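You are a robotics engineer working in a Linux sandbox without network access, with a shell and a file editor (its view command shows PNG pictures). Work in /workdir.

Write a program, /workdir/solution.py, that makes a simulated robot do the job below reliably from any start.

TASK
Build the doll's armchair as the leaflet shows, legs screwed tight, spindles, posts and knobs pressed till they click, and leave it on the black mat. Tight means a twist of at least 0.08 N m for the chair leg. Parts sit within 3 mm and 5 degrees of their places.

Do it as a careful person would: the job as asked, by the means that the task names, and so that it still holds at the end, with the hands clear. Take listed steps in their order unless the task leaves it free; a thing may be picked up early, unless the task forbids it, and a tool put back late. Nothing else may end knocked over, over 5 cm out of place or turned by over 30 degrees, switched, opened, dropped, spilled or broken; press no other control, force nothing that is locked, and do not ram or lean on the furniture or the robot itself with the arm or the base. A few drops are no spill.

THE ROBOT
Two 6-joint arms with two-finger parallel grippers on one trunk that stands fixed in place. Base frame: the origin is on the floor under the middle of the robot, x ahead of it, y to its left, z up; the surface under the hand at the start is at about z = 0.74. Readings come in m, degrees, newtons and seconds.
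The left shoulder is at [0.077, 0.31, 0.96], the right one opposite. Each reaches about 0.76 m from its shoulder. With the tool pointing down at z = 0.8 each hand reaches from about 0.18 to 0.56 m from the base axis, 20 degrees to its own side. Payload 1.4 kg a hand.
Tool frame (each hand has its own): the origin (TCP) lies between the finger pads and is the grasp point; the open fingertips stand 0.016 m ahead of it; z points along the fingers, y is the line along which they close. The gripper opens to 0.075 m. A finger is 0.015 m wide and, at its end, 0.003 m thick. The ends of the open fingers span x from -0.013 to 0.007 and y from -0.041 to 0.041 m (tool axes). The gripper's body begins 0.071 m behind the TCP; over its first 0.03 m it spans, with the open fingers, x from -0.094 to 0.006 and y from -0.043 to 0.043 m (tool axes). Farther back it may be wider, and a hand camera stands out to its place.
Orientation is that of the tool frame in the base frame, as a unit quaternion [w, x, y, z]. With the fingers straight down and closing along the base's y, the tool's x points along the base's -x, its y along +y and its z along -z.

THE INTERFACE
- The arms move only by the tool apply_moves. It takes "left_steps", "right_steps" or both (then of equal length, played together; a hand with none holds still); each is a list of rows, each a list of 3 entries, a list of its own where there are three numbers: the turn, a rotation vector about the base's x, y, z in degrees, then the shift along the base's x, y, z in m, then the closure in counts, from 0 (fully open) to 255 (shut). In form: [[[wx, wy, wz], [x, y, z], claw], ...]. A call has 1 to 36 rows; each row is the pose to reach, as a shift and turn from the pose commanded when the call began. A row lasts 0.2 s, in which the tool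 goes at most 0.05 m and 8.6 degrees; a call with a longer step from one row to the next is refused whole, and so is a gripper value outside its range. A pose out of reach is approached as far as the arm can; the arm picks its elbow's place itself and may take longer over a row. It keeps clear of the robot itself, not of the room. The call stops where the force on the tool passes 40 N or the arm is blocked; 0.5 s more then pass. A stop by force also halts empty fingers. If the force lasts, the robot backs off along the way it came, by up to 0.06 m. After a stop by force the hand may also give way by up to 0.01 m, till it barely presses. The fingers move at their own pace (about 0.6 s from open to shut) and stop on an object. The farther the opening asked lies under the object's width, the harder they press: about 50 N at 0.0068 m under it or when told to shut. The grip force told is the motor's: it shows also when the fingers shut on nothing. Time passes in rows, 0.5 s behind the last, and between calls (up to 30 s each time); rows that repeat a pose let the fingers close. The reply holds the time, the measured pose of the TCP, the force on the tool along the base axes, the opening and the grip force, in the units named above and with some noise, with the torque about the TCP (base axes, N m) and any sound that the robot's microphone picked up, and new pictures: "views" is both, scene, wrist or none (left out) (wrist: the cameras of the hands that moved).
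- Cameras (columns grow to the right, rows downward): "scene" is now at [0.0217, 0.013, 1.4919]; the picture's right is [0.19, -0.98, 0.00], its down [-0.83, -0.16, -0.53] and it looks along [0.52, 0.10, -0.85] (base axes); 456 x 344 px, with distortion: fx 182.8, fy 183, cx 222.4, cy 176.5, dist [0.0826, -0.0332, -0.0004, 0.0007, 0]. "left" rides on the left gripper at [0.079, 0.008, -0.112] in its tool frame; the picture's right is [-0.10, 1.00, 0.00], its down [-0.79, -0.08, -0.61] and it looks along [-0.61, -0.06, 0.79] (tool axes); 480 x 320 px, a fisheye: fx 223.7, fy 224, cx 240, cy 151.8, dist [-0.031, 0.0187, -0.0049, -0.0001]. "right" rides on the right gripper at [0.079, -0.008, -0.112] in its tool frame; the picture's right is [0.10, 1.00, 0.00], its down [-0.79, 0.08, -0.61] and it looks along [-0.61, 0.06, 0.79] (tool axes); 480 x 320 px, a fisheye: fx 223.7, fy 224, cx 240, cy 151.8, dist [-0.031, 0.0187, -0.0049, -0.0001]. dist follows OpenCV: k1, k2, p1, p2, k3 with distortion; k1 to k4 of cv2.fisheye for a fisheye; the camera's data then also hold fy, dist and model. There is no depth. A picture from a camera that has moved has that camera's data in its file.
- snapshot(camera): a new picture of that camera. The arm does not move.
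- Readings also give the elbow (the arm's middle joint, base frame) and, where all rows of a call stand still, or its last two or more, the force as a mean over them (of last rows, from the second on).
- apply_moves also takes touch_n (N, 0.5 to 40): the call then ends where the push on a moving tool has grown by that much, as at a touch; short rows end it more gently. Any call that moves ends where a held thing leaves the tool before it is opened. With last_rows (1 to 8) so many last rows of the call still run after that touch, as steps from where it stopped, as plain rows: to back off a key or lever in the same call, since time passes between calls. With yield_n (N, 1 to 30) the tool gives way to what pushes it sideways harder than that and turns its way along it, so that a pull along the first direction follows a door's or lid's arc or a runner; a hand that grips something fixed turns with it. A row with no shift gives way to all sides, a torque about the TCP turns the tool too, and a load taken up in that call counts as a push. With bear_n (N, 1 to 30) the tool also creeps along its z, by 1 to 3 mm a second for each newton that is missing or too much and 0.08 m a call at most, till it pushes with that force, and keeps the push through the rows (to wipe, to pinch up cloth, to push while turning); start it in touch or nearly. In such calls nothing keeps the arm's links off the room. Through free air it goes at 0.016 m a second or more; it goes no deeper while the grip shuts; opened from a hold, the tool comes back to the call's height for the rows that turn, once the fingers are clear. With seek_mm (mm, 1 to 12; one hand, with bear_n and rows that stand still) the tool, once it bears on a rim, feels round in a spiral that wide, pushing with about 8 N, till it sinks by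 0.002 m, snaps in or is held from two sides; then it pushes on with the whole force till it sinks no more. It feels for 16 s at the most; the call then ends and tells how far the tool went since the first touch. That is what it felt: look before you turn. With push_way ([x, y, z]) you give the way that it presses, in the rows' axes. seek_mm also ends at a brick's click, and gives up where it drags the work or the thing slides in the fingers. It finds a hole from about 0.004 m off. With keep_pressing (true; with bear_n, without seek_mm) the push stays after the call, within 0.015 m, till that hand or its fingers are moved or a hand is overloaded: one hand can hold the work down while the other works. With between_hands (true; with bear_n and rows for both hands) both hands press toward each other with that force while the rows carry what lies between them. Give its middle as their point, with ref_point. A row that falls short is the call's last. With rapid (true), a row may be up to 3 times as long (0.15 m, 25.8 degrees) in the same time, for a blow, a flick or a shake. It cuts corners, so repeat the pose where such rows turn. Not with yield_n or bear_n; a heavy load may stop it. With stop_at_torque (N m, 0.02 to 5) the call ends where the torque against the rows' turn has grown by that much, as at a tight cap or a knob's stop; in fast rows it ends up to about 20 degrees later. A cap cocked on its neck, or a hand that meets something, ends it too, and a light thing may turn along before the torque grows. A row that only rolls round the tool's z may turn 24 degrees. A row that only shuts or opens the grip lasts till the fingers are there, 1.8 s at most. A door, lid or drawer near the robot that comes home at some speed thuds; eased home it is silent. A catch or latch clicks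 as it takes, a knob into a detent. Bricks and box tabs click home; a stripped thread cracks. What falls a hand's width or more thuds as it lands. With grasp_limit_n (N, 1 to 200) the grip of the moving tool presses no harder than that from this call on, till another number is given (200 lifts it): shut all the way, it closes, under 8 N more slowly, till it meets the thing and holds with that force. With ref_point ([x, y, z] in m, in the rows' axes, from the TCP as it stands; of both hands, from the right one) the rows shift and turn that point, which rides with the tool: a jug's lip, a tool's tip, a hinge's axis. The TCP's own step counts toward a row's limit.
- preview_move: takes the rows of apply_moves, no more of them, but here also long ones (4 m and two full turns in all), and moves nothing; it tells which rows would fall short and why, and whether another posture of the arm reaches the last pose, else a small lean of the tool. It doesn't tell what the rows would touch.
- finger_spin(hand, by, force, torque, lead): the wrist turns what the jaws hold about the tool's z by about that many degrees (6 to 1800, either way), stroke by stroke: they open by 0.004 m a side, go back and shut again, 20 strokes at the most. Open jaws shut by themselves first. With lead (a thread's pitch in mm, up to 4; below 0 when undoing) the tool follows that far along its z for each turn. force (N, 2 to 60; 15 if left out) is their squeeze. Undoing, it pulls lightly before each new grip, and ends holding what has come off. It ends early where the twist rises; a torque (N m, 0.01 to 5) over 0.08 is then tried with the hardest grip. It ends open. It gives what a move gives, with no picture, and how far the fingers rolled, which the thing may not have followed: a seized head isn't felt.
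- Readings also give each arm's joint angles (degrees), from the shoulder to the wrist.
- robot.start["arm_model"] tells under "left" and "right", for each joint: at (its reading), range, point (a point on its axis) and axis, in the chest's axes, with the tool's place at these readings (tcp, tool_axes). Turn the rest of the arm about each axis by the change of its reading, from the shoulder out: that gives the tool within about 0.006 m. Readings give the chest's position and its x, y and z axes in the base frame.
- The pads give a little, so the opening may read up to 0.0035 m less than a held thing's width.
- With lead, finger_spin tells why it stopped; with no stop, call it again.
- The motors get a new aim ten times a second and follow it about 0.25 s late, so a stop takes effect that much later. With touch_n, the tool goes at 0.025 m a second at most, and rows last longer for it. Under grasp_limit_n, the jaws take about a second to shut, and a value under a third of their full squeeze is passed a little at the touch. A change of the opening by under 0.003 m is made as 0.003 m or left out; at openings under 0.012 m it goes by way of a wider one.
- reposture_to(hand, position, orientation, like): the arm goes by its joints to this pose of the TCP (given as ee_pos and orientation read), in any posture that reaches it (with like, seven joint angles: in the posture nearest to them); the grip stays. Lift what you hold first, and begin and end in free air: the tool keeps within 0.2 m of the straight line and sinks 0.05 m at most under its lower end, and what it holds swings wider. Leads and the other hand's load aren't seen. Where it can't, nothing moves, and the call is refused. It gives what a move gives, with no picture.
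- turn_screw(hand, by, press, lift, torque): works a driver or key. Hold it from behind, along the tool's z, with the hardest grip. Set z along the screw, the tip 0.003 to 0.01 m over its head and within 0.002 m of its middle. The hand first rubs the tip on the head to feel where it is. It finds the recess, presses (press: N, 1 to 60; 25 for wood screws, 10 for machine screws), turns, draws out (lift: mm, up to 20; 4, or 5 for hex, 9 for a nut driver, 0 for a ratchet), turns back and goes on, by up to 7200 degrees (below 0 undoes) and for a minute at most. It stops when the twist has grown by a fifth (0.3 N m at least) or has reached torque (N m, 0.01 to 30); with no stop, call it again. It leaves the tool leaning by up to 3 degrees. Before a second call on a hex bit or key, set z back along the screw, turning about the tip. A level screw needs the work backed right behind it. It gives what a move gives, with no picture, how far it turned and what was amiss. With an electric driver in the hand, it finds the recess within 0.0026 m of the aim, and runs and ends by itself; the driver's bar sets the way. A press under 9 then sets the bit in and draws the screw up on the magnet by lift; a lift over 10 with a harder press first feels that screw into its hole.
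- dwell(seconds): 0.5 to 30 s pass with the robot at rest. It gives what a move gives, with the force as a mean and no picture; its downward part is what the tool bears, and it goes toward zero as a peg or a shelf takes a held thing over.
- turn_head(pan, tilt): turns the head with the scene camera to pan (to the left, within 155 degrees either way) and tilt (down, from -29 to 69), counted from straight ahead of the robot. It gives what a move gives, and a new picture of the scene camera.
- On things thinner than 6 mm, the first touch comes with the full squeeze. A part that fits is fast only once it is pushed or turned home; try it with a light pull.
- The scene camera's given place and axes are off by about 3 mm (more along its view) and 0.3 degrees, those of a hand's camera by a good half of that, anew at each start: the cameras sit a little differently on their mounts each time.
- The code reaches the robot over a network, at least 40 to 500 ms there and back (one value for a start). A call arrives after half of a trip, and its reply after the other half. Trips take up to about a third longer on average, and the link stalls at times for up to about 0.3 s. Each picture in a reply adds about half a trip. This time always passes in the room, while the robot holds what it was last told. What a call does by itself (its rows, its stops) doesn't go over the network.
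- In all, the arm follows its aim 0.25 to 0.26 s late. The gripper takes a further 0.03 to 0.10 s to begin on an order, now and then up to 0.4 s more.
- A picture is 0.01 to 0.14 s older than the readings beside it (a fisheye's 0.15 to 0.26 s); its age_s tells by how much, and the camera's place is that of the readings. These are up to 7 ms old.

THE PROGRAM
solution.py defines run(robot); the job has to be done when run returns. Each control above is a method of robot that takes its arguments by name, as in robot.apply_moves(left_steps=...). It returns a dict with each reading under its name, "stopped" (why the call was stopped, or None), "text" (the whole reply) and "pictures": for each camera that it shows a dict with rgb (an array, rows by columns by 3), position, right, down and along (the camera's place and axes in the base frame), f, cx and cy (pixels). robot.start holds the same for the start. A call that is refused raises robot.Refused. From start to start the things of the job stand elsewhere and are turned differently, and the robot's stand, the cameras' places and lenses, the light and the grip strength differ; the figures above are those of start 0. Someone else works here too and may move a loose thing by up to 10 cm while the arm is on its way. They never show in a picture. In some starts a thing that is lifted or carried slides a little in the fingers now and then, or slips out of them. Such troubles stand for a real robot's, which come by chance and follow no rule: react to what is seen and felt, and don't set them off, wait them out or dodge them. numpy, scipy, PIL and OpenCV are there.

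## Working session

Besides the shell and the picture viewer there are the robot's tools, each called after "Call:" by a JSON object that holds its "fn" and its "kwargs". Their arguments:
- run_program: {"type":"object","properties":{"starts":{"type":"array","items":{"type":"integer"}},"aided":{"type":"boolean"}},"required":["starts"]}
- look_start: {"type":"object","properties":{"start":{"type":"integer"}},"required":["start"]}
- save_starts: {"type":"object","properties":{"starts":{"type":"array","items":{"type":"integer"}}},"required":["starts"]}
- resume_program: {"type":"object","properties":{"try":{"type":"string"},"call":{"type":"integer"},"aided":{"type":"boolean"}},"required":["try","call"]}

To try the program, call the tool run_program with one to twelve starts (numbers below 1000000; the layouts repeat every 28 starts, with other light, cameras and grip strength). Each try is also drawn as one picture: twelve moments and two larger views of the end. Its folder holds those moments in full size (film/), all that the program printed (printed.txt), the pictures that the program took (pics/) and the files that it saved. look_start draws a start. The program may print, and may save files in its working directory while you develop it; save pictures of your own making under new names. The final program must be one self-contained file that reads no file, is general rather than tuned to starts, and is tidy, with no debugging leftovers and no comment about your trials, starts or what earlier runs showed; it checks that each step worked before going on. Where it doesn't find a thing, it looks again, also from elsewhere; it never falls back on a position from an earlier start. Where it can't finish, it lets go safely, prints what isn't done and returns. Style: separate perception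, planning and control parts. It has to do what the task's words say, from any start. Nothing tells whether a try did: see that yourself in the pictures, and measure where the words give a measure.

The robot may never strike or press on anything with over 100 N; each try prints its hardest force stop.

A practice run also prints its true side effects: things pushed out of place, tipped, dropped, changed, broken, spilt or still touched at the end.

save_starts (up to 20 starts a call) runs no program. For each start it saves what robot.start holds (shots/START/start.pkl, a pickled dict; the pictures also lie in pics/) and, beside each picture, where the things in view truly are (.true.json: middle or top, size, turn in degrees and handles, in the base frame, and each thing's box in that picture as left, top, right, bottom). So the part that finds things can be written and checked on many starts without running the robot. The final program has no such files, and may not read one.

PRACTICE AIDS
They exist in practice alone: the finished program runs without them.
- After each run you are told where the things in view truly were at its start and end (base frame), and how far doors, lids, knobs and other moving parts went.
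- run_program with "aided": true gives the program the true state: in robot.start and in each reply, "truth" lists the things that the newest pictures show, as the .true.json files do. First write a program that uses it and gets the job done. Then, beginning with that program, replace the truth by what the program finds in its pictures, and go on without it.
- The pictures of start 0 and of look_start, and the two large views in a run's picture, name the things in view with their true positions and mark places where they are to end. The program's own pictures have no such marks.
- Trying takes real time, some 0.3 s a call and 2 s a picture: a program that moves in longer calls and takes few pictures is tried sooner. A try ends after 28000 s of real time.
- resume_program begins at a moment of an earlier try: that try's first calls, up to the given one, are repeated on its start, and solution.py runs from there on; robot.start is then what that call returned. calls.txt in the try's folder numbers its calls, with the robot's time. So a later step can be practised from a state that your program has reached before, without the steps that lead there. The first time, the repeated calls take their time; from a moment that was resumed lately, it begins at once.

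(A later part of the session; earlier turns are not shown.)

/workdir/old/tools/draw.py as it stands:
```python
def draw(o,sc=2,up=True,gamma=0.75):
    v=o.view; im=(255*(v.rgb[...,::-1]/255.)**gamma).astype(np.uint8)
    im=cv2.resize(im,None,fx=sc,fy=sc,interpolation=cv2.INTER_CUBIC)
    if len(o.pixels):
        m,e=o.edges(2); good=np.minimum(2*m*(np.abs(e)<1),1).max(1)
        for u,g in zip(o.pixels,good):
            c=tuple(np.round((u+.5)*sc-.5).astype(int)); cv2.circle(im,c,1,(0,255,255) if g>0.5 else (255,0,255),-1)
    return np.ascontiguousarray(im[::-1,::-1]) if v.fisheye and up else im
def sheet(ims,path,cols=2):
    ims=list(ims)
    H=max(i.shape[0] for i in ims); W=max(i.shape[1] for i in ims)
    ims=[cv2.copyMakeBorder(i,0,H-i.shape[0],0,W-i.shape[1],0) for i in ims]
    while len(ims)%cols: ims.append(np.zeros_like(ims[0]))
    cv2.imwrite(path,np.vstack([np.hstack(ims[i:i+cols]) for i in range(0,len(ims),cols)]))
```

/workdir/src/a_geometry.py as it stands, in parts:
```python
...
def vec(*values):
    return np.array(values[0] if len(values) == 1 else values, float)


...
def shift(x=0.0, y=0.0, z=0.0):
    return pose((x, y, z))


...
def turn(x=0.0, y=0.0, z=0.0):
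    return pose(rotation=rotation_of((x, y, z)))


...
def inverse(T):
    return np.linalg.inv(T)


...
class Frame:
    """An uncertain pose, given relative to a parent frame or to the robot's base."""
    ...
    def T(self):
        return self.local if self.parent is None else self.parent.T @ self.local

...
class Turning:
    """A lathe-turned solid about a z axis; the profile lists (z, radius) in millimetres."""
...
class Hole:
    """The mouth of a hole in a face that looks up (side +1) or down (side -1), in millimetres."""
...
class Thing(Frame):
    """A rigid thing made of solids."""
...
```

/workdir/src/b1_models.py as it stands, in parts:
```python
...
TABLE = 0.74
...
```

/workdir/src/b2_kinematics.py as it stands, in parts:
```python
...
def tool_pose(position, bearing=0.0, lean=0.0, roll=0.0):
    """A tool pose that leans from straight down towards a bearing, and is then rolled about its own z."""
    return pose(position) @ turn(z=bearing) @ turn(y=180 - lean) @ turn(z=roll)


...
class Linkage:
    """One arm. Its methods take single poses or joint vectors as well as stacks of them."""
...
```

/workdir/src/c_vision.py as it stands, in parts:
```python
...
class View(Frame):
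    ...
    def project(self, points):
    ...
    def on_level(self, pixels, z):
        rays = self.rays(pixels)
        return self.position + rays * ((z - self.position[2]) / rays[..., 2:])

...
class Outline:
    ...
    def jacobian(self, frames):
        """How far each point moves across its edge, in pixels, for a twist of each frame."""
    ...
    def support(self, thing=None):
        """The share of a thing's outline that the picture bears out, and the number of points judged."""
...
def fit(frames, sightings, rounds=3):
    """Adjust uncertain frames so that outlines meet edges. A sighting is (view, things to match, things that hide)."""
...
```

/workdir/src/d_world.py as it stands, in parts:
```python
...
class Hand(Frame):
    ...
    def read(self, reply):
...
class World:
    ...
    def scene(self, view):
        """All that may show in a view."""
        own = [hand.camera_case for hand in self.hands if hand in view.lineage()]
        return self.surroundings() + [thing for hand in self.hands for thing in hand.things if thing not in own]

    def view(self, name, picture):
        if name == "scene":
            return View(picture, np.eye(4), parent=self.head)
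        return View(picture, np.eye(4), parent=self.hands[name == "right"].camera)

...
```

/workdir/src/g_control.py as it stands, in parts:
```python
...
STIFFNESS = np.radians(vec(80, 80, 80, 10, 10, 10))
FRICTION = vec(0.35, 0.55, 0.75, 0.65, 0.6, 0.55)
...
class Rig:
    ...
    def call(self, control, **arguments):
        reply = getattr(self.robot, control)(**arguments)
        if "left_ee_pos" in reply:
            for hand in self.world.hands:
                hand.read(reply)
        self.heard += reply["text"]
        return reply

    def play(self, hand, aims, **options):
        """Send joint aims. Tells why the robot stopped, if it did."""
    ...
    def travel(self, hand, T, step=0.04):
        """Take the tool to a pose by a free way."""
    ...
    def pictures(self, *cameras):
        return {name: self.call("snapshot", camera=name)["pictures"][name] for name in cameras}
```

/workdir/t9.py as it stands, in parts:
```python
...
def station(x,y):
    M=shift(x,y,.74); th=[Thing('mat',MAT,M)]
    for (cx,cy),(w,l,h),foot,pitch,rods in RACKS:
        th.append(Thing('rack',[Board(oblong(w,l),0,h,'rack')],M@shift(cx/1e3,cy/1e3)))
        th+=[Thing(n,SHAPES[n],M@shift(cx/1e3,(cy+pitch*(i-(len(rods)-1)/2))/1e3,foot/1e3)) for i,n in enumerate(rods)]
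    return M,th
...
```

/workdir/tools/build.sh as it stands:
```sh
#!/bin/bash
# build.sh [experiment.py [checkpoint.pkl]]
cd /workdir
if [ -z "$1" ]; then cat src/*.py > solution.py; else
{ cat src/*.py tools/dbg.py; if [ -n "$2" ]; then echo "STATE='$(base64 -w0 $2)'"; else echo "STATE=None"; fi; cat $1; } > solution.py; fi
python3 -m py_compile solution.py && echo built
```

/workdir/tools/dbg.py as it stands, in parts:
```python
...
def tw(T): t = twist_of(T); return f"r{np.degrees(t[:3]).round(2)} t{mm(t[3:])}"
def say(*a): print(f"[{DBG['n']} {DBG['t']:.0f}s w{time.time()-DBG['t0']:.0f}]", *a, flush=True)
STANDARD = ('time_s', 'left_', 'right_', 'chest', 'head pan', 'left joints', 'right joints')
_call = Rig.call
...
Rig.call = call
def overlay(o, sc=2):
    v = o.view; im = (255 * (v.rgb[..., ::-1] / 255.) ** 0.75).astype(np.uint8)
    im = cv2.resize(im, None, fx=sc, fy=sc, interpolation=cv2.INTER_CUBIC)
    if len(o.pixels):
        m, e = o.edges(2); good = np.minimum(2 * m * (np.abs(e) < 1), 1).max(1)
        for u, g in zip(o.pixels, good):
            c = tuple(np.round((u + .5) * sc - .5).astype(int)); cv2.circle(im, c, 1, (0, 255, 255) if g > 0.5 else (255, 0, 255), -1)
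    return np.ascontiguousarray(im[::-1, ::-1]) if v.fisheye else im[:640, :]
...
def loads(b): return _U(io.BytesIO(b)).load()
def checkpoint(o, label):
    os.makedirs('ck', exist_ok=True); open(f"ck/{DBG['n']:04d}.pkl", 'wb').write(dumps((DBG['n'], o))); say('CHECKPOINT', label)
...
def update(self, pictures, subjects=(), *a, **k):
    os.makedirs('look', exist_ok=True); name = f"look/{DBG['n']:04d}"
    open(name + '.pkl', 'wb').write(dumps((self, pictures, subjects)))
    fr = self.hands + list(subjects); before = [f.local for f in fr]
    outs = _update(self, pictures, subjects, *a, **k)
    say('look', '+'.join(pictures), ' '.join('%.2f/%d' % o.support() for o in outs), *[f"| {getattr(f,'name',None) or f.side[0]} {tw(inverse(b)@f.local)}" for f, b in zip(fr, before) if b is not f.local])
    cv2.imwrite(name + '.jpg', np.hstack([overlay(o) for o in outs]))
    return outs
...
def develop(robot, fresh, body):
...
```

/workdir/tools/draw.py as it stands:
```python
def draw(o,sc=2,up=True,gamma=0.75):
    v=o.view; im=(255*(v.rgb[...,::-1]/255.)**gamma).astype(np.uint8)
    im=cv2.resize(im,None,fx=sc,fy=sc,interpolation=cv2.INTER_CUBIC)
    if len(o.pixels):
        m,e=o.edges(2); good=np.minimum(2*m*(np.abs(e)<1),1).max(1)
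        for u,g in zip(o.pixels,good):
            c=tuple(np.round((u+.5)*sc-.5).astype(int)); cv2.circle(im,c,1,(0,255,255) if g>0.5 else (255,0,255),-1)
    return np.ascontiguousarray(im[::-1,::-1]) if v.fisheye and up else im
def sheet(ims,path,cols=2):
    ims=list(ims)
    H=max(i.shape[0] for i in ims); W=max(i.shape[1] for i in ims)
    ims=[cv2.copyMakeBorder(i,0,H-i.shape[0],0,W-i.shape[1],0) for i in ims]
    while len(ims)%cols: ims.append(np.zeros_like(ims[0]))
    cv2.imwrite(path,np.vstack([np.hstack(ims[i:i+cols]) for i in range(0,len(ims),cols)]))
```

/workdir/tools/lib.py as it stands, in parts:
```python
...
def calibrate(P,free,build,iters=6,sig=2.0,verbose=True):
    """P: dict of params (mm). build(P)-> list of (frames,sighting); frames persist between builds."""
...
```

View /workdir/view/a.png

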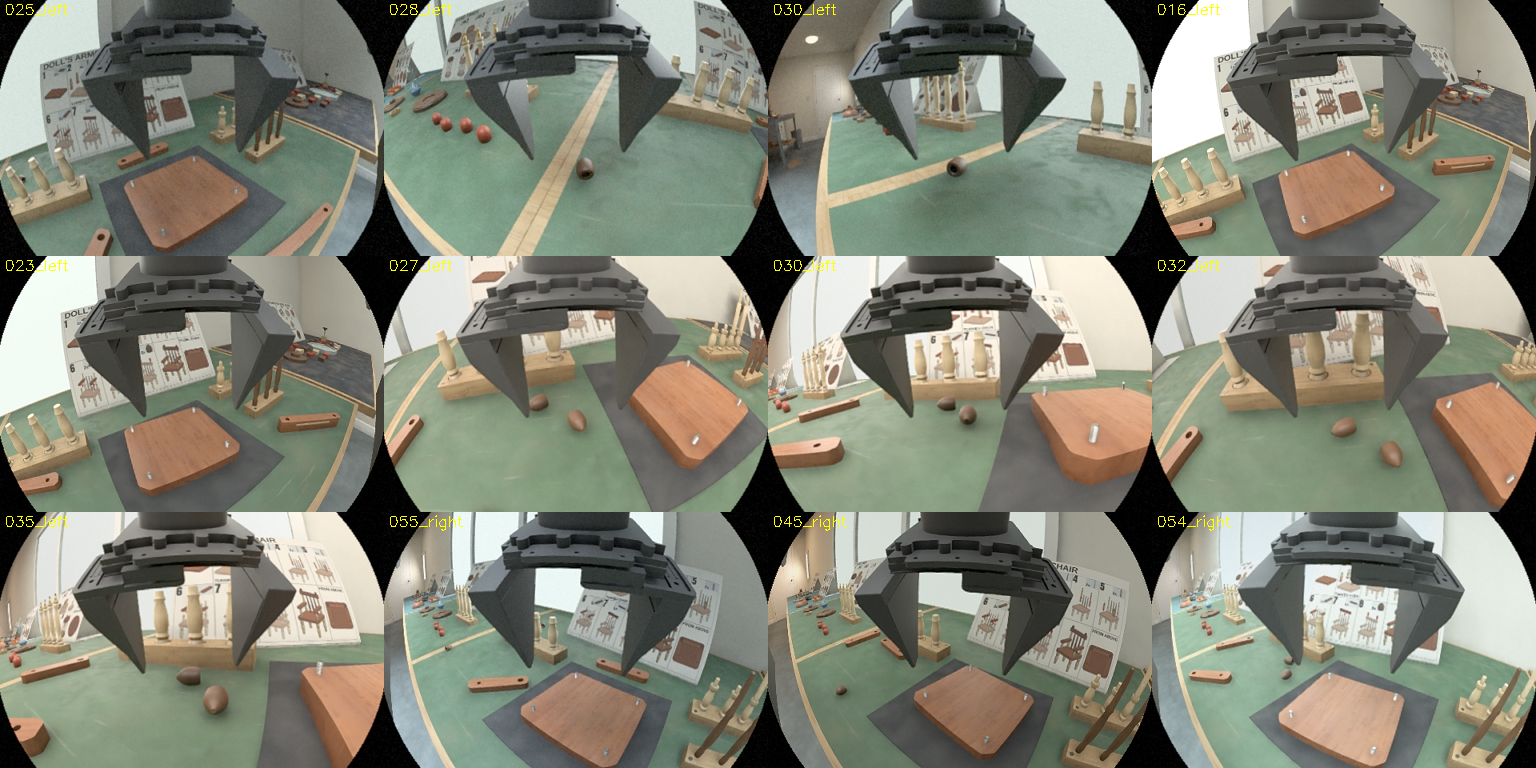

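View /workdir/view/b.png

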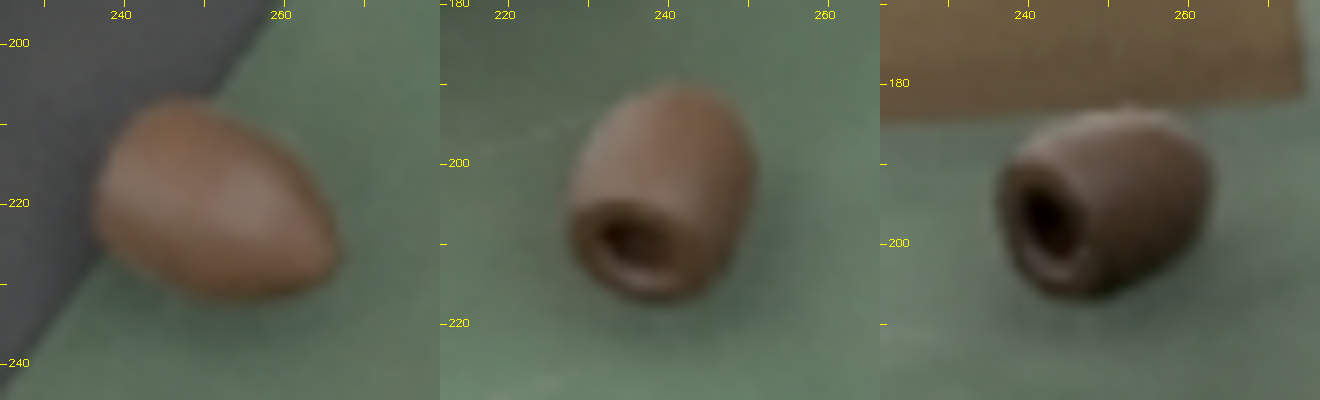

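```bash
cd /workdir && cat > tools/libd.py <<'EOF'
exec(open('/workdir/tools/lib.py').read())
_src=open('/workdir/tools/dbg.py').read()
exec(_src[:_src.index('STANDARD =')]); exec(_src[_src.index('def overlay'):_src.index('def checkpoint')])
def look(path): return loads(open(path,'rb').read())
EOF
cat > t11.py <<'EOF'
exec(open('tools/libd.py').read())
cases=[('006_start3/look/0021',[(251,219)]),('006_start3/look/0023',[(239,204)]),('006_start3/look/0025',[(250,195)]),
 ('006_start0/look/0022',[(251,210)]),('006_start0/look/0024',[(236,209)]),('006_start14/look/0022',[(240,205),(194,183)]),('006_start14/look/0026',[(239,214),(300,247)]),('006_start14/look/0028',[(270,234),(236,206)])]
S=[]
def shapes(P):
    prof=[(0,P['r0']),(3,P['r1']),(7,P['r2']),(11,P['r3']),(15,P['r4']),(19,P['r5']),(P['L'],P['r6'])]
    return [Turning(prof,'walnut'),Hole(0,0,0,P['h'],-1)]
P=dict(r0=7.5,r1=8.4,r2=9,r3=8.6,r4=7,r5=4.6,L=24,r6=1,h=4.5)
for f,pxs in cases:
    w,pics,sub=look('runs/'+f+'.pkl'); w.update(pics,sub); v=w.view('left',pics['left'])
    for p in w.parts[4:6]: p.state='unseen'
    for px in pxs:
        c=v.on_level(vec(479-px[0],319-px[1]),TABLE+0.009); best=[]
        for yaw in range(0,360,30):
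            st=Frame(shift(*c[:2],TABLE+0.009)@turn(z=yaw)@turn(y=90),None); st.doubt=np.diag([0.2,0.1,0.0,0.0005,0.003,0.003])
            k=Thing('knob',shapes(P),shift(z=-0.01),parent=st)
            o=fit([st],[(v,[k],w.scene(v)+[k])],4)[0]; best.append((o.support()[0],yaw,st,k))
        best.sort(key=lambda b:-b[0]); print(f,[(round(b[0],2),b[1]) for b in best[:5]], best[0][2].T[:3,2].round(2), best[0][2].position)
        _,_,st,k=best[0]; st.doubt=np.diag([0.1,0.1,0.0,0.0003,0.002,0.002]); S.append((w,v,st,k))
def build(P):
    out=[]; sh=shapes(P)
    for w,v,st,k in S:
        k2=Thing('knob',sh,k.local,parent=st); out.append(([st],(v,[k2],w.scene(v)+[k2])))
    return out
outs=calibrate(P,list(P),build,iters=7,sig=1.5)
ims=[]
for o,(w,v,st,k) in zip(outs,S):
    print(st.T[:3,2].round(2),st.position)
    im=draw(o,8,False); u=(v.project(st.position)*8).astype(int); ims.append(im[u[1]-170:u[1]+170,u[0]-170:u[0]+170][::-1,::-1])
sheet(ims,'view/a.png',4)
EOF
python3 t11.py
```

```text
006_start3/look/0021 [(0.81, 180), (0.72, 210), (0.62, 120), (0.61, 150), (0.58, 30)] [-1.   -0.02  0.01] [ 0.293  -0.0534  0.7491]
006_start3/look/0023 [(0.77, 150), (0.76, 180), (0.73, 120), (0.67, 300), (0.63, 0)] [-0.88  0.47 -0.03] [0.4537 0.1546 0.749 ]
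006_start3/look/0025 [(0.82, 150), (0.82, 180), (0.81, 120), (0.81, 330), (0.79, 300)] [-0.82  0.57  0.03] [0.4521 0.1557 0.7487]
006_start0/look/0022 [(0.73, 180), (0.71, 150), (0.66, 30), (0.64, 240), (0.6, 60)] [-0.99 -0.1   0.05] [0.3525 0.4334 0.7489]
006_start0/look/0024 [(0.83, 30), (0.72, 270), (0.72, 0), (0.64, 240), (0.61, 180)] [ 0.89  0.44 -0.08] [0.3532 0.4318 0.7493]
006_start14/look/0022 [(0.83, 210), (0.81, 180), (0.76, 240), (0.69, 150), (0.59, 330)] [-0.92 -0.39 -0.01] [0.4231 0.2482 0.749 ]
006_start14/look/0022 [(0.86, 120), (0.78, 90), (0.71, 270), (0.67, 240), (0.67, 150)] [-0.55  0.84 -0.05] [0.4609 0.2883 0.749 ]
006_start14/look/0026 [(0.78, 120), (0.72, 90), (0.65, 150), (0.59, 240), (0.56, 270)] [-0.3   0.95  0.03] [0.4625 0.2886 0.7491]
006_start14/look/0026 [(0.82, 210), (0.8, 180), (0.64, 150), (0.64, 240), (0.55, 30)] [-0.94 -0.34 -0.03] [0.4228 0.2487 0.7492]
006_start14/look/0028 [(0.73, 180), (0.66, 150), (0.64, 210), (0.62, 240), (0.55, 0)] [-0.99 -0.03 -0.14] [0.4221 0.251  0.7491]
006_start14/look/0028 [(0.87, 90), (0.85, 120), (0.82, 150), (0.7, 60), (0.66, 180)] [-0.19  0.98 -0.07] [0.4594 0.2895 0.749 ]
0 share 0.771 rms 0.760
1 share 0.780 rms 0.519
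2 share 0.759 rms 0.477
3 share 0.698 rms 0.402
4 share 0.699 rms 0.399
5 share 0.701 rms 0.401
6 share 0.711 rms 0.399
r0=7.86(0.19), r1=9.15(0.20), r2=9.38(0.18), r3=9.32(0.18), r4=8.42(0.22), r5=5.88(0.28), L=23.25(0.45), r6=1.72(0.47), h=4.85(0.28)
[-1.    0.01  0.02] [ 0.2927 -0.053   0.7491]
[-0.82  0.57 -0.02] [0.4538 0.1555 0.749 ]
[-0.84  0.54  0.06] [0.4522 0.1558 0.7487]
[-0.97 -0.22  0.05] [0.3519 0.4322 0.7489]
[ 0.9   0.43 -0.05] [0.3537 0.432  0.7493]
[-0.95 -0.32 -0.02] [0.4224 0.2486 0.749 ]
[-0.52  0.85 -0.05] [0.4613 0.2886 0.7491]
[-0.31  0.95  0.05] [0.4621 0.2889 0.7492]
[-0.95 -0.31 -0.02] [0.4226 0.2489 0.7492]
[-0.96 -0.18 -0.19] [0.4212 0.2497 0.749 ]
[-0.25  0.96 -0.1 ] [0.4607 0.2899 0.749 ]
```

View /workdir/view/a.png

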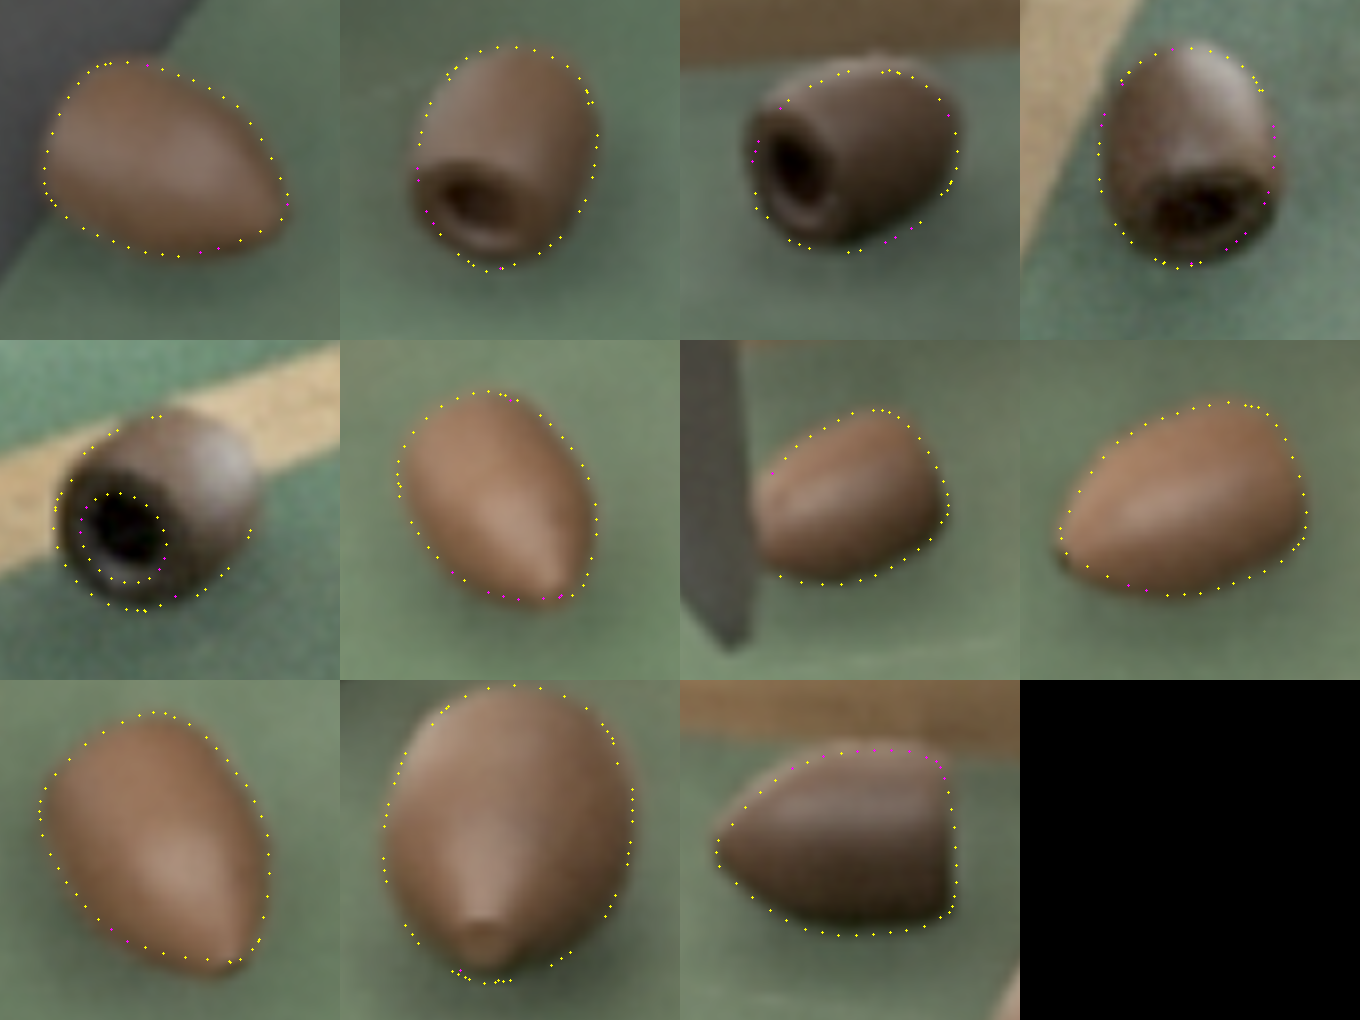

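```bash
cd /workdir && cat > t12.py <<'EOF'
exec(open('tools/libd.py').read())
np.set_printoptions(precision=2,suppress=True,linewidth=200)
for run in ('006_start3','006_start0'):
    log=pickle.load(open(f'runs/{run}/log.pkl','rb')); prev=None
    for n,c,kw,r,st in log:
        side='left' if 'left_steps' in kw else 'right'
        aim,q,load,sure=st[side]
        if prev is not None and side+'_steps' in kw and len(kw[side+'_steps'])<=3 and n<46:
            pa,pq,_,_=prev[side]
            if np.abs(aim-pa).max()>1e-6: print(n,side[0],'lag0',pa-pq,'aim-q0',aim-pq,'dq',q-pq,'lag1',aim-q)
        prev=st
    print()
EOF
python3 t12.py
```

```text
10 l lag0 [-0.35  0.27  0.   -0.76  0.4  -0.31] aim-q0 [-2.62 -1.9   2.77 -3.77  3.59 -0.7 ] dq [-2.26 -0.74  1.49 -2.44  3.09 -0.29] lag1 [-0.36 -1.16  1.28 -1.32  0.49 -0.41]
14 l lag0 [-0.33  0.5   0.86 -1.29  0.34  0.38] aim-q0 [-0.78 -0.59 -0.92 -1.29 -0.72 -1.17] dq [-0.47 -0.07 -0.25 -0.33 -0.46 -0.83] lag1 [-0.31 -0.52 -0.67 -0.96 -0.26 -0.34]
15 l lag0 [-0.31 -0.52 -0.67 -0.96 -0.26 -0.34] aim-q0 [-0.31 -0.58 -0.9   0.82  0.65 -0.34] dq [ 0.02 -0.14 -0.44  0.82  0.1   0.11] lag1 [-0.34 -0.44 -0.45 -0.    0.55 -0.45]
16 l lag0 [-0.34 -0.44 -0.45 -0.    0.55 -0.45] aim-q0 [-0.34  0.47  0.89 -1.12  0.71 -0.45] dq [-0.19  0.05  0.09 -0.19  0.44 -0.3 ] lag1 [-0.15  0.42  0.79 -0.93  0.27 -0.15]
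17 l lag0 [-0.15  0.42  0.79 -0.93  0.27 -0.15] aim-q0 [ 0.46  0.45  0.91 -1.21 -0.8   0.68] dq [ 0.29  0.    0.45 -0.36 -0.39  0.41] lag1 [ 0.17  0.45  0.47 -0.85 -0.41  0.27]
18 l lag0 [ 0.17  0.45  0.47 -0.85 -0.41  0.27] aim-q0 [-0.38  0.48 -0.76  0.55  0.5  -0.56] dq [-0.21 -0.01 -0.13  0.72  0.31 -0.22] lag1 [-0.18  0.49 -0.63 -0.18  0.19 -0.34]
33 r lag0 [ 0.05  0.53 -0.37 -0.74 -0.09  0.52] aim-q0 [-2.2   3.52 -2.25  2.53  2.32  2.12] dq [-1.64  3.3  -2.16  2.61  1.55  1.83] lag1 [-0.56  0.22 -0.09 -0.08  0.78  0.29]
34 r lag0 [-0.56  0.22 -0.09 -0.08  0.78  0.29] aim-q0 [-0.82 -0.75  1.06 -1.12  1.03 -0.68] dq [-0.33 -0.07  0.13 -0.14  0.27 -0.19] lag1 [-0.49 -0.68  0.94 -0.98  0.76 -0.48]
38 r lag0 [ 0.06  0.32  0.94 -1.05  0.05  0.28] aim-q0 [-0.72 -0.74  1.02 -1.42  1.2  -0.94] dq [-0.35  0.05  0.44 -0.74  0.66 -0.97] lag1 [-0.37 -0.78  0.58 -0.67  0.54  0.03]
39 r lag0 [-0.37 -0.78  0.58 -0.67  0.54  0.03] aim-q0 [-0.41 -1.1  -0.86  0.86  0.54  0.91] dq [-0.12 -0.24 -0.72  1.02  0.11  0.38] lag1 [-0.29 -0.86 -0.14 -0.16  0.43  0.53]
40 r lag0 [-0.29 -0.86 -0.14 -0.16  0.43  0.53] aim-q0 [ 0.25 -0.94  1.03 -1.25 -0.39  0.53] dq [ 0.2  -0.06  0.11 -0.44 -0.3   0.24] lag1 [ 0.05 -0.88  0.92 -0.81 -0.1   0.28]
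41 r lag0 [ 0.05 -0.88  0.92 -0.81 -0.1   0.28] aim-q0 [-0.45 -0.88  1.17 -1.01  0.73 -0.59] dq [-0.24 -0.11  0.5  -0.18  0.13 -0.46] lag1 [-0.21 -0.78  0.67 -0.83  0.6  -0.13]
42 r lag0 [-0.21 -0.78  0.67 -0.83  0.6  -0.13] aim-q0 [ 0.29  0.47 -0.75 -0.83  0.6   0.74] dq [ 0.18  0.03 -0.48 -0.19  0.24  0.2 ] lag1 [ 0.11  0.45 -0.28 -0.64  0.36  0.54]

10 l lag0 [-0.32  0.33 -0.36 -0.35  0.89 -0.58] aim-q0 [ 1.82  2.71 -2.04  3.3   1.42  3.93] dq [ 1.55  2.14 -1.53  2.78  0.78  3.55] lag1 [ 0.27  0.58 -0.52  0.52  0.64  0.38]
11 l lag0 [ 0.27  0.58 -0.52  0.52  0.64  0.38] aim-q0 [ 0.27  0.76 -0.52  0.52 -0.71  0.38] dq [ 0.14  0.27 -0.25  0.26 -0.89  0.27] lag1 [ 0.13  0.5  -0.26  0.26  0.19  0.11]
12 l lag0 [ 0.13  0.5  -0.26  0.26  0.19  0.11] aim-q0 [-0.43 -0.54  0.89 -0.78  1.19 -0.77] dq [-0.43  0.01  0.12 -0.5   0.63 -0.58] lag1 [ 0.   -0.55  0.77 -0.28  0.55 -0.19]
13 l lag0 [ 0.   -0.55  0.77 -0.28  0.55 -0.19] aim-q0 [ 0.56 -0.64  0.91  0.76  0.55  0.69] dq [ 0.33 -0.13  0.41  0.69 -0.07  0.15] lag1 [ 0.24 -0.51  0.5   0.07  0.62  0.54]
14 l lag0 [ 0.24 -0.51  0.5   0.07  0.62  0.54] aim-q0 [-0.32  0.43 -0.79 -0.97  0.7   0.65] dq [-0.4   0.04 -0.14 -0.89  0.3   0.14] lag1 [ 0.08  0.39 -0.65 -0.08  0.4   0.51]
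18 l lag0 [-0.14  0.21  0.38 -0.68  0.75  0.55] aim-q0 [ 0.62 -0.95 -0.86 -0.68 -0.62  0.55] dq [ 0.17 -0.24 -0.48 -0.62 -0.55  0.21] lag1 [ 0.45 -0.72 -0.38 -0.06 -0.07  0.34]
19 l lag0 [ 0.45 -0.72 -0.38 -0.06 -0.07  0.34] aim-q0 [ 0.6  -0.95  0.77  1.18  0.94 -0.61] dq [ 0.27 -0.31  0.38  0.48  0.26 -0.37] lag1 [ 0.33 -0.64  0.39  0.7   0.68 -0.24]
32 r lag0 [ 0.5   0.27 -0.43 -0.51 -0.24  0.93] aim-q0 [ 1.13  1.21 -1.06 -0.51  1.97 -2.54] dq [ 0.68  0.98 -0.59 -0.25  1.53 -2.63] lag1 [ 0.44  0.24 -0.48 -0.26  0.44  0.09]
33 r lag0 [ 0.44  0.24 -0.48 -0.26  0.44  0.09] aim-q0 [-0.32 -0.61  0.68  0.74 -0.48  1.02] dq [-0.33 -0.05  0.19  0.52 -0.13  0.15] lag1 [ 0.01 -0.56  0.49  0.22 -0.34  0.87]
34 r lag0 [ 0.01 -0.56  0.49  0.22 -0.34  0.87] aim-q0 [ 0.59 -0.65 -0.67 -0.82  0.57  1.22] dq [ 0.23  0.02 -0.56 -0.18  0.33  0.13] lag1 [ 0.36 -0.67 -0.11 -0.64  0.24  1.09]
35 r lag0 [ 0.36 -0.67 -0.11 -0.64  0.24  1.09] aim-q0 [ 0.41 -0.79  1.05 -0.76 -0.68  1.31] dq [ 0.17 -0.15  0.39 -0.32 -0.59  0.43] lag1 [ 0.25 -0.64  0.66 -0.45 -0.09  0.88]
36 r lag0 [ 0.25 -0.64  0.66 -0.45 -0.09  0.88] aim-q0 [-0.38  0.42  0.7   0.72  0.83 -0.62] dq [-0.3   0.15 -0.06  0.75  0.48 -0.44] lag1 [-0.08  0.27  0.75 -0.03  0.34 -0.18]
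40 r lag0 [ 0.2   0.34  0.8  -0.85 -0.28  0.38] aim-q0 [-0.39  0.42 -1.25 -0.85  0.84 -0.81] dq [-0.29  0.38 -1.42 -0.12  0.71 -0.72] lag1 [-0.1   0.05  0.17 -0.73  0.13 -0.09]
41 r lag0 [-0.1   0.05  0.17 -0.73  0.13 -0.09] aim-q0 [ 0.46 -0.78  1.33  0.63 -0.76  0.84] dq [ 0.35 -0.14  0.32  0.63 -0.48  0.56] lag1 [ 0.11 -0.64  1.02  0.   -0.28  0.28]
42 r lag0 [ 0.11 -0.64  1.02  0.   -0.28  0.28] aim-q0 [-0.45 -0.8   1.4  -1.06  0.6  -0.65] dq [-0.2  -0.02  0.44 -0.07  0.17 -0.38] lag1 [-0.25 -0.78  0.96 -0.99  0.43 -0.27]
43 r lag0 [-0.25 -0.78  0.96 -0.99  0.43 -0.27] aim-q0 [ 0.31 -0.92 -0.58 -1.42 -0.45  0.66] dq [ 0.34 -0.07 -0.19 -0.39 -0.62  0.41] lag1 [-0.03 -0.85 -0.39 -1.03  0.17  0.25]
44 r lag0 [-0.03 -0.85 -0.39 -1.03  0.17  0.25] aim-q0 [-0.59 -0.92  0.77 -1.03  1.05 -0.68] dq [-0.27 -0.33  0.07 -0.24  0.59 -0.45] lag1 [-0.31 -0.59  0.7  -0.79  0.47 -0.22]
```

```bash
cd /workdir && ls runs/005_start0 runs/004_start0 | head -30; tail -45 runs/005_start0/solution.py; head -c 1500 runs/005_start0/printed.txt; sed -n 1,12p runs/006_start3/calls.txt | cut -c1-300
```

```text
runs/004_start0:
calls.txt
film
film.png
log.pkl
pics
printed.txt
solution.py

runs/005_start0:
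calls.txt
film
film.png
log.pkl
pics
printed.txt
solution.py
                b.by(h,*(np.eye(3)[ax]*0.002*sg))
        T=b.cmd[h]; q=b.L[h].joints(T)
        print('dither')
        for k,start in enumerate([(0.03,0,0),(0,0.03,0.03),(-0.03,0,-0.03)]):
            b.go(h,shift(*start)@T)
            b.path(h,[b.L[h].tool(q+a*vec(.6,1,1,1,1,1)) for a in (1.5,-1.3,1.1,-0.9,0.7,-0.5,0.3,0)])
            b.call('dwell',seconds=1); b.show(h)
        print('slow')
        for k,start in enumerate([(0.03,0,0),(0,0.03,0.03),(-0.03,0,-0.03)]):
            b.go(h,shift(*start)@T)
            b.go(h,T,v=0.003)
        b.go(h,tool_pose((0.42,0.30,0.93),0,70),hold=2,views='wrist')
        for c in (100,190,255): b.go(h,claw=c,hold=3,views='wrist')
        b.go(h,tool_pose((0.36,0.06,0.95),0,0),claw=0,hold=2)
        b.go('right',tool_pose((0.33,-0.12,0.99),70,60),hold=2,views='both')
        b.go('right',tool_pose((0.33,-0.06,0.97),70,60),hold=2,views='wrist')
        b.go(h,tool_pose((0.36,0.08,0.95),0,0,90),hold=2); b.call('snapshot',camera='right')
        b.go(h,tool_pose((0.33,0.40,0.95),0,0))
        h='right'
        b.go(h,tool_pose((0.30,-0.2,0.97),0,30))
        b.go(h,tool_pose((0.43,-0.225,0.865),0,45),hold=2,views='wrist') if 0 else None
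        b.go(h,tool_pose((0.40,-0.247,0.95),0,30),hold=2,views='wrist')
        b.go(h,tool_pose((0.50,-0.32,0.97),0,45),hold=2,views='wrist')
        b.go(h,tool_pose((0.45,-0.1,0.97),0,30))
        b.go(h,tool_pose((0.52,-0.12,0.85),-30,30),hold=2,views='wrist')
        b.go(h,tool_pose((0.45,-0.1,0.97),0,30))
        b.go(h,tool_pose((0.3,-0.3,0.97),0,30))
        h='left'
        b.go(h,tool_pose((0.36,0.30,0.85),0,30))
        b.go(h,tool_pose((0.50,0.271,0.835),0,30),hold=2,views='wrist')
        b.go(h,tool_pose((0.36,0.30,0.85),0,30))
        b.go(h,tool_pose((0.37,0.32,0.775),0,0),claw=255,hold=2,views='wrist')
        print('press')
        for i in range(12):
            r=b.by(h,z=-0.005,hold=2)
            if r['stopped'] or r[h+'_wrist_force'][2]>25: break
        b.call('snapshot',camera='left'); print(r['text'])
        b.by(h,z=0.06,hold=2,views='wrist')
        r=b.by(h,z=-0.06,touch_n=6); print(r['text'])
        b.go(h,hold=2)
        r=b.go(h,hold=10,bear_n=15); print(r['text'])
        b.go(h,hold=2)
        b.by(h,z=0.06,hold=2)
    finally:
        b.save()
1 l t 2.0 w3 [0.36 0.28 0.92] e [ 0.6 -1.2  1.9] dq [-0.1  0.4 -0.8  0.9 -0.1  0.1] F [2.5, 0.9, 0.7] w 0.075 
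2 l t 3.7 w5 [0.36 0.28 0.92] e [ 0.4 -1.7  1.8] dq [-0.2  0.4 -0.8  0.9 -0.2  0.1] F [2.52, 0.08, 1.53] w 0.075 
3 l t 5.4 w7 [0.36 0.28 0.92] e [ 0.3 -1.7  1.7] dq [-0.2  0.3 -0.8  0.9 -0.2  0.1] F [2.55, 0.38, 1.48] w 0.075 
4 l t 6.3 w9 [0.362 0.28  0.92 ] e [-0.3 -1.   2.2] dq [-0.  -0.1 -0.4  0.6 -0.2  0.1] F [0.4, 0.3, 1.5] w 0.075 
5 l t 7.3 w11 [0.364 0.28  0.92 ] e [-2.4 -0.8  1.2] dq [-0.1 -0.4 -0.   0.7 -0.2  0. ] F [-2.0, 0.1, 0.9] w 0.075 
6 l t 8.2 w12 [0.366 0.28  0.92 ] e [-4.5 -0.6  0.3] dq [-0.1 -0.6  0.3  0.8 -0.2 -0. ] F [-1.6, -0.2, 0.3] w 0.075 
7 l t 9.1 w13 [0.368 0.28  0.92 ] e [-6.1 -0.9 -1.6] dq [-0.2 -0.6  0.6  0.8 -0.2 -0. ] F [-2.7, -0.3, -0.3] w 0.075 
8 l t 10.0 w14 [0.37 0.28 0.92] e [-7.1 -0.5 -3.3] dq [-0.1 -0.5  0.8  0.7 -0.2 -0.1] F [-5.4, -0.6, -1.3] w 0.075 
9 l t 10.9 w16 [0.368 0.28  0.92 ] e [-5.1 -0.7 -3.3] dq [-0.2 -0.1  0.4  0.7 -0.2 -0. ] F [-1.9, 0.8, -0.4] w 0.075 
10 l t 11.8 w17 [0.366 0.28  0.92 ] e [-3.3 -1.4 -2.9] dq [-0.2  0.3  0.1  0.6 -0.1 -0. ] F [0.1, -1.3, -0.4] w 0.075 
11 l t 12.9 w19 [0.364 0.28  0.92 ] e [-0.9 -1.1 -0.9] dq [-0.1  0.3 -0.2  0.4 -0.2  0. ] F [3.8, -0.1, 0.0] w 0.075 
12 l t 13.8 w20 [0.362 0.28  0.92 ] e [ 1.2 -1.3 -0.1] dq [-0.1  0.6 -0.6  0.3 -0.1  0.1] F [2.2, 1.1, 1.3] w 0.075 
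13 l t 14.8 w22 [0.36 0.28 0.92] e [ 0.9 -0.7 -0.8] dq [-0.   0.6 -0.4  0.3 -0.2  0.1] F [4.1, 0.2, 1.5] w 01 2.8 s apply_moves
2 5.2 s apply_moves
3 5.3 s snapshot
4 11.7 s snapshot
5 13.2 s apply_moves
6 13.3 s snapshot
7 14.9 s apply_moves
8 19.9 s apply_moves
9 19.9 s snapshot
10 21.2 s apply_moves
11 21.3 s snapshot
12 23.6 s apply_moves
```

```bash
cd /workdir && cat > exp.py <<'EOF'
def fresh(robot): return None
def body(rig):
    w=rig.world; L,R=w.hands; m=w.station.position; h=L; s=rig.servos[h]
    T=tool_pose((m[0]-0.08,m[1]+0.08,0.9),-25,25); rig.travel(h,T); w.update(rig.pictures('left'),[w.chair])
    q0=h.q.copy(); sg=vec(1,1,-1,1,1,1)
    rig.play(h,[q0-2*sg]*3); rig.play(h,[q0-1.2*sg]*3)
    say('ramp')
    for a in list(np.arange(-1.1,1.45,0.1))+list(np.arange(1.3,-1.45,-0.1)): rig.play(h,[q0+a*sg]*2)
    say('dwell')
    for i in range(4): rig.call('dwell',seconds=2)
    say('steps')
    a=-1.4
    for d in [1.6]+[0.3]*8+[-1.6]+[-0.3]*8: a+=d; rig.play(h,[q0+a*sg]*2)
    say('slow steps')
    for d in [1.6]+[0.3]*8+[-1.6]+[-0.3]*8: rig.play(h,[q0+(a+d*k/5)*sg for k in range(1,6)]); a+=d
    say('approach')
    for k in range(8):
        g=q0+0.1*k*sg; rig.play(h,[g+x*sg for x in (-1.5,-2.5,-2.5,-1.5,-0.7,-0.1,0.3,0.5,0.6)])
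    say('backlash')
    import copy
    for j in range(6):
        for d in (1,-1,1,-1):
            e=np.eye(6)[j]; rig.play(h,[q0-d*3*e]*2+[q0+d*x*e*1.0 for x in (-1.5,0,FRICTION[j])])
            mis=h.misreading; mis.covariance[:6,:6]+=np.eye(6)*2
            w.update(rig.pictures('left'),[w.chair]); say('err',j,d,tw(inverse(h.reading)@h.T))
def run(robot): develop(robot,fresh,body)
EOF
tools/build.sh exp.py runs/006_start3/ck/0046.pkl
```

```text
built
```

Call:
{"fn": "resume_program", "kwargs": {"try": "006_start3", "call": 46}}

```text
start 3: the program ran to its end; ended at 255 s after 154 calls; force stops 0; side effects: none; picture: runs/007_start3/film.png
truly, at the start (base frame, m): black mat top [0.43, -0.012, 0.742], turned -90.0 degrees; chair seat middle [0.42, -0.006, 0.757], turned 94.0 degrees; chair arm middle [0.388, 0.298, 0.747], turned 114.0 degrees; chair arm middle [0.351, 0.179, 0.747], turned 131.0 degrees; crest rail middle [0.358, -0.37, 0.753], turned -111.0 degrees; chair leg middle [0.54, 0.327, 0.796], turned 90.0 degrees; chair leg middle [0.54, 0.271, 0.796], turned 90.0 degrees; chair leg middle [0.54, 0.215, 0.796], turned 90.0 degrees; chair leg middle [0.54, 0.159, 0.796], turned 90.0 degrees; dark back spindle middle [0.43, -0.202, 0.826], turned -90.0 degrees; dark back spindle middle [0.43, -0.247, 0.826], turned -90.0 degrees; dark back spindle middle [0.43, -0.293, 0.826], turned -90.0 degrees; tall back post middle [0.54, -0.296, 0.84], turned -90.0 degrees; tall back post middle [0.54, -0.345, 0.84], turned -90.0 degrees; short arm post middle [0.54, -0.2, 0.789], turned -90.0 degrees; short arm post middle [0.54, -0.248, 0.789], turned -90.0 degrees
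truly, at the end (base frame, m): black mat top [0.43, -0.012, 0.742], turned -90.0 degrees; chair seat middle [0.42, -0.006, 0.757], turned 94.0 degrees; chair arm middle [0.388, 0.298, 0.747], turned 114.0 degrees; chair arm middle [0.351, 0.179, 0.747], turned 131.0 degrees; crest rail middle [0.358, -0.37, 0.753], turned -111.0 degrees; chair leg middle [0.54, 0.327, 0.796], turned 90.0 degrees; chair leg middle [0.54, 0.271, 0.796], turned 90.0 degrees; chair leg middle [0.54, 0.215, 0.796], turned 90.0 degrees; chair leg middle [0.54, 0.159, 0.796], turned 90.0 degrees; dark back spindle middle [0.43, -0.202, 0.826], turned -90.0 degrees; dark back spindle middle [0.43, -0.247, 0.826], turned -90.0 degrees; dark back spindle middle [0.43, -0.293, 0.826], turned -90.0 degrees; tall back post middle [0.54, -0.296, 0.84], turned -90.0 degrees; tall back post middle [0.54, -0.345, 0.84], turned -90.0 degrees; short arm post middle [0.54, -0.2, 0.789], turned -90.0 degrees; short arm post middle [0.54, -0.248, 0.789], turned -90.0 degrees
1 -0.85] t[7.9 6.9 2.9]
[174 230s w196] look left 0.92/1062 | l r[ 0.13 -0.11  0.03] t[-0.3 -0.7 -0.1] | seat r[-0. -0.  0.] t[ 0. -0.  0.]
[174 230s w196] err 2 1 r[ 1.67  3.61 -0.84] t[7.6 6.2 2.7]
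[176 232s w199] look left 0.92/1069 | l r[-0.09  0.15 -0.03] t[1.1 0.9 0.4] | seat r[-0.  0. -0.] t[ 0.  0. -0.]
[176 232s w199] err 2 -1 r[ 1.57  3.77 -0.86] t[8.7 7.1 3.2]
[178 233s w201] look left 0.91/1075 | l r[ 0.02 -0.13  0.07] t[-0.9 -0.5 -0.2] | seat r[-0. -0. -0.] t[ 0. -0.  0.]
[178 233s w201] err 3 1 r[ 1.59  3.63 -0.79] t[7.7 6.7 3. ]
[180 235s w204] look left 0.91/1068 | l r[-0.04  0.   -0.06] t[ 0.1  0.4 -0.2] | seat r[-0. -0.  0.] t[ 0. -0.  0.]
[180 235s w204] err 3 -1 r[ 1.55  3.64 -0.86] t[7.8 7.1 2.8]
[182 237s w207] look left 0.91/1072 | l r[ 0.1  -0.25 -0.04] t[-1.5 -0.1  0. ] | seat r[-0. -0. -0.] t[-0. -0.  0.]
[182 237s w207] err 3 1 r[ 1.64  3.39 -0.91] t[6.3 7.  2.9]
[184 239s w209] look left 0.91/1075 | l r[-0.04  0.55  0.11] t[3.1 0.  0. ] | seat r[-0. -0. -0.] t[0. 0. 0.]
[184 239s w209] err 3 -1 r[ 1.6   3.95 -0.78] t[9.5 7.  2.8]
[186 241s w214] look left 0.91/1073 | l r[ 0.09 -0.25 -0.01] t[-1.4 -0.5  0.1] | seat r[-0. -0. -0.] t[-0. -0. -0.]
[186 241s w214] err 4 1 r[ 1.69  3.69 -0.81] t[7.9 6.4 3. ]
[188 243s w216] look left 0.92/1068 | l r[-0.17 -0.02 -0.03] t[-0.2  0.8  0. ] | seat r[-0. -0. -0.] t[-0.  0.  0.]
[188 243s w216] err 4 -1 r[ 1.52  3.67 -0.86] t[7.8 7.2 3. ]
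[190 245s w219] look left 0.91/1071 | l r[ 0.16 -0.02  0.08] t[ 0.1 -0.9 -0.1] | seat r[-0. -0.  0.] t[ 0. -0.  0.]
[190 245s w219] err 4 1 r[ 1.69  3.66 -0.78] t[7.8 6.4 2.9]
[192 247s w222] look left 0.91/1072 | l r[-0.19 -0.01 -0.07] t[-0.2  1.1  0. ] | seat r[-0. -0.  0.] t[-0.  0. -0.]
[192 247s w222] err 4 -1 r[ 1.49  3.66 -0.85] t[7.6 7.5 2.9]
[194 249s w224] look left 0.92/1068 | l r[0.24 0.04 0.13] t[ 0.2 -1.4  0. ] | seat r[-0. -0. -0.] t[ 0. -0.  0.]
[194 249s w224] err 5 1 r[ 1.74  3.69 -0.73] t[7.8 6.  2.9]
[196 251s w227] look left 0.91/1074 | l r[-0.15 -0.04 -0.02] t[ 0.1  0.8 -0. ] | seat r[-0. -0.  0.] t[-0.  0. -0.]
[196 251s w227] err 5 -1 r[ 1.55  3.66 -0.76] t[7.8 7.  2.8]
[198 252s w230] look left 0.91/1063 | l r[ 0.08 -0.05 -0.02] t[-0.1 -0.4  0.1] | seat r[ 0. -0. -0.] t[-0. -0. -0.]
[198 252s w230] err 5 1 r[ 1.66  3.6  -0.8 ] t[7.8 6.4 2.9]
[200 254s w232] look left 0.91/1073 | l r[-0.04  0.07  0.01] t[ 0.2  0.3 -0. ] | seat r[-0.  0.  0.] t[0. 0. 0.]
[200 254s w232] err 5 -1 r[ 1.6   3.68 -0.8 ] t[7.9 6.8 2.9]
[200 254s w232] END
```

```bash
cd /workdir && grep " err " runs/007_start3/printed.txt | cut -d']' -f2- ; python3 -c "import matplotlib; print(matplotlib.__version__)"; cat > t13.py <<'EOF'
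exec(open('tools/libd.py').read())
log=pickle.load(open('runs/007_start3/log.pkl','rb'))
A=np.array([st['left'][0] for *_,st in log]); Q=np.array([st['left'][1] for *_,st in log]); N=[l[0] for l in log]
lk=Linkage('left')
tau=np.array([-lk.jacobian(q).T@np.r_[l[3]['left_ft_torque'],l[3].get('left_mean force',l[3]['left_wrist_force'])]/STIFFNESS for q,l in zip(Q,log)])
n=105; im=np.full((6*170,1400,3),255,np.uint8)
for j in range(6):
    q0=Q[0,j]; Y=lambda v:int(j*170+85-v*45); 
    cv2.line(im,(0,Y(0)),(1400,Y(0)),(200,200,200))
    for i in range(n):
        x=10+i*13
        cv2.circle(im,(x,Y(A[i,j]-q0)),2,(255,0,0),-1); cv2.circle(im,(x,Y(Q[i,j]-q0)),3,(0,0,255),-1); cv2.circle(im,(x,Y(A[i,j]-Q[i,j])),2,(0,150,0),-1); cv2.circle(im,(x,Y(tau[i,j])),2,(0,0,0),1)
cv2.imwrite('view/a.png',im)
EOF
python3 t13.py
```

```text
 err 0 1 r[ 1.71  3.67 -0.5 ] t[7.9 5.3 2.3]
 err 0 -1 r[ 1.63  3.68 -0.81] t[7.8 7.  3. ]
 err 0 1 r[ 1.71  3.69 -0.59] t[7.9 5.3 2.7]
 err 0 -1 r[ 1.48  3.67 -0.92] t[7.6 7.  3. ]
 err 1 1 r[ 1.58  3.61 -0.84] t[7.2 6.9 2.7]
 err 1 -1 r[ 1.61  3.66 -0.74] t[7.9 6.5 2.9]
 err 1 1 r[ 1.63  3.62 -0.84] t[7.4 6.7 2.7]
 err 1 -1 r[ 1.55  3.78 -0.85] t[8.2 7.  3.7]
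 err 2 1 r[ 1.57  3.66 -0.82] t[7.5 7.  2.8]
 err 2 -1 r[ 1.53  3.71 -0.85] t[7.9 6.9 2.9]
 err 2 1 r[ 1.67  3.61 -0.84] t[7.6 6.2 2.7]
 err 2 -1 r[ 1.57  3.77 -0.86] t[8.7 7.1 3.2]
 err 3 1 r[ 1.59  3.63 -0.79] t[7.7 6.7 3. ]
 err 3 -1 r[ 1.55  3.64 -0.86] t[7.8 7.1 2.8]
 err 3 1 r[ 1.64  3.39 -0.91] t[6.3 7.  2.9]
 err 3 -1 r[ 1.6   3.95 -0.78] t[9.5 7.  2.8]
 err 4 1 r[ 1.69  3.69 -0.81] t[7.9 6.4 3. ]
 err 4 -1 r[ 1.52  3.67 -0.86] t[7.8 7.2 3. ]
 err 4 1 r[ 1.69  3.66 -0.78] t[7.8 6.4 2.9]
 err 4 -1 r[ 1.49  3.66 -0.85] t[7.6 7.5 2.9]
 err 5 1 r[ 1.74  3.69 -0.73] t[7.8 6.  2.9]
 err 5 -1 r[ 1.55  3.66 -0.76] t[7.8 7.  2.8]
 err 5 1 r[ 1.66  3.6  -0.8 ] t[7.8 6.4 2.9]
 err 5 -1 r[ 1.6   3.68 -0.8 ] t[7.9 6.8 2.9]Traceback (most recent call last):
  File "<string>", line 1, in <module>
    import matplotlib; print(matplotlib.__version__)
    ^^^^^^^^^^^^^^^^^
ModuleNotFoundError: No module named 'matplotlib'
```

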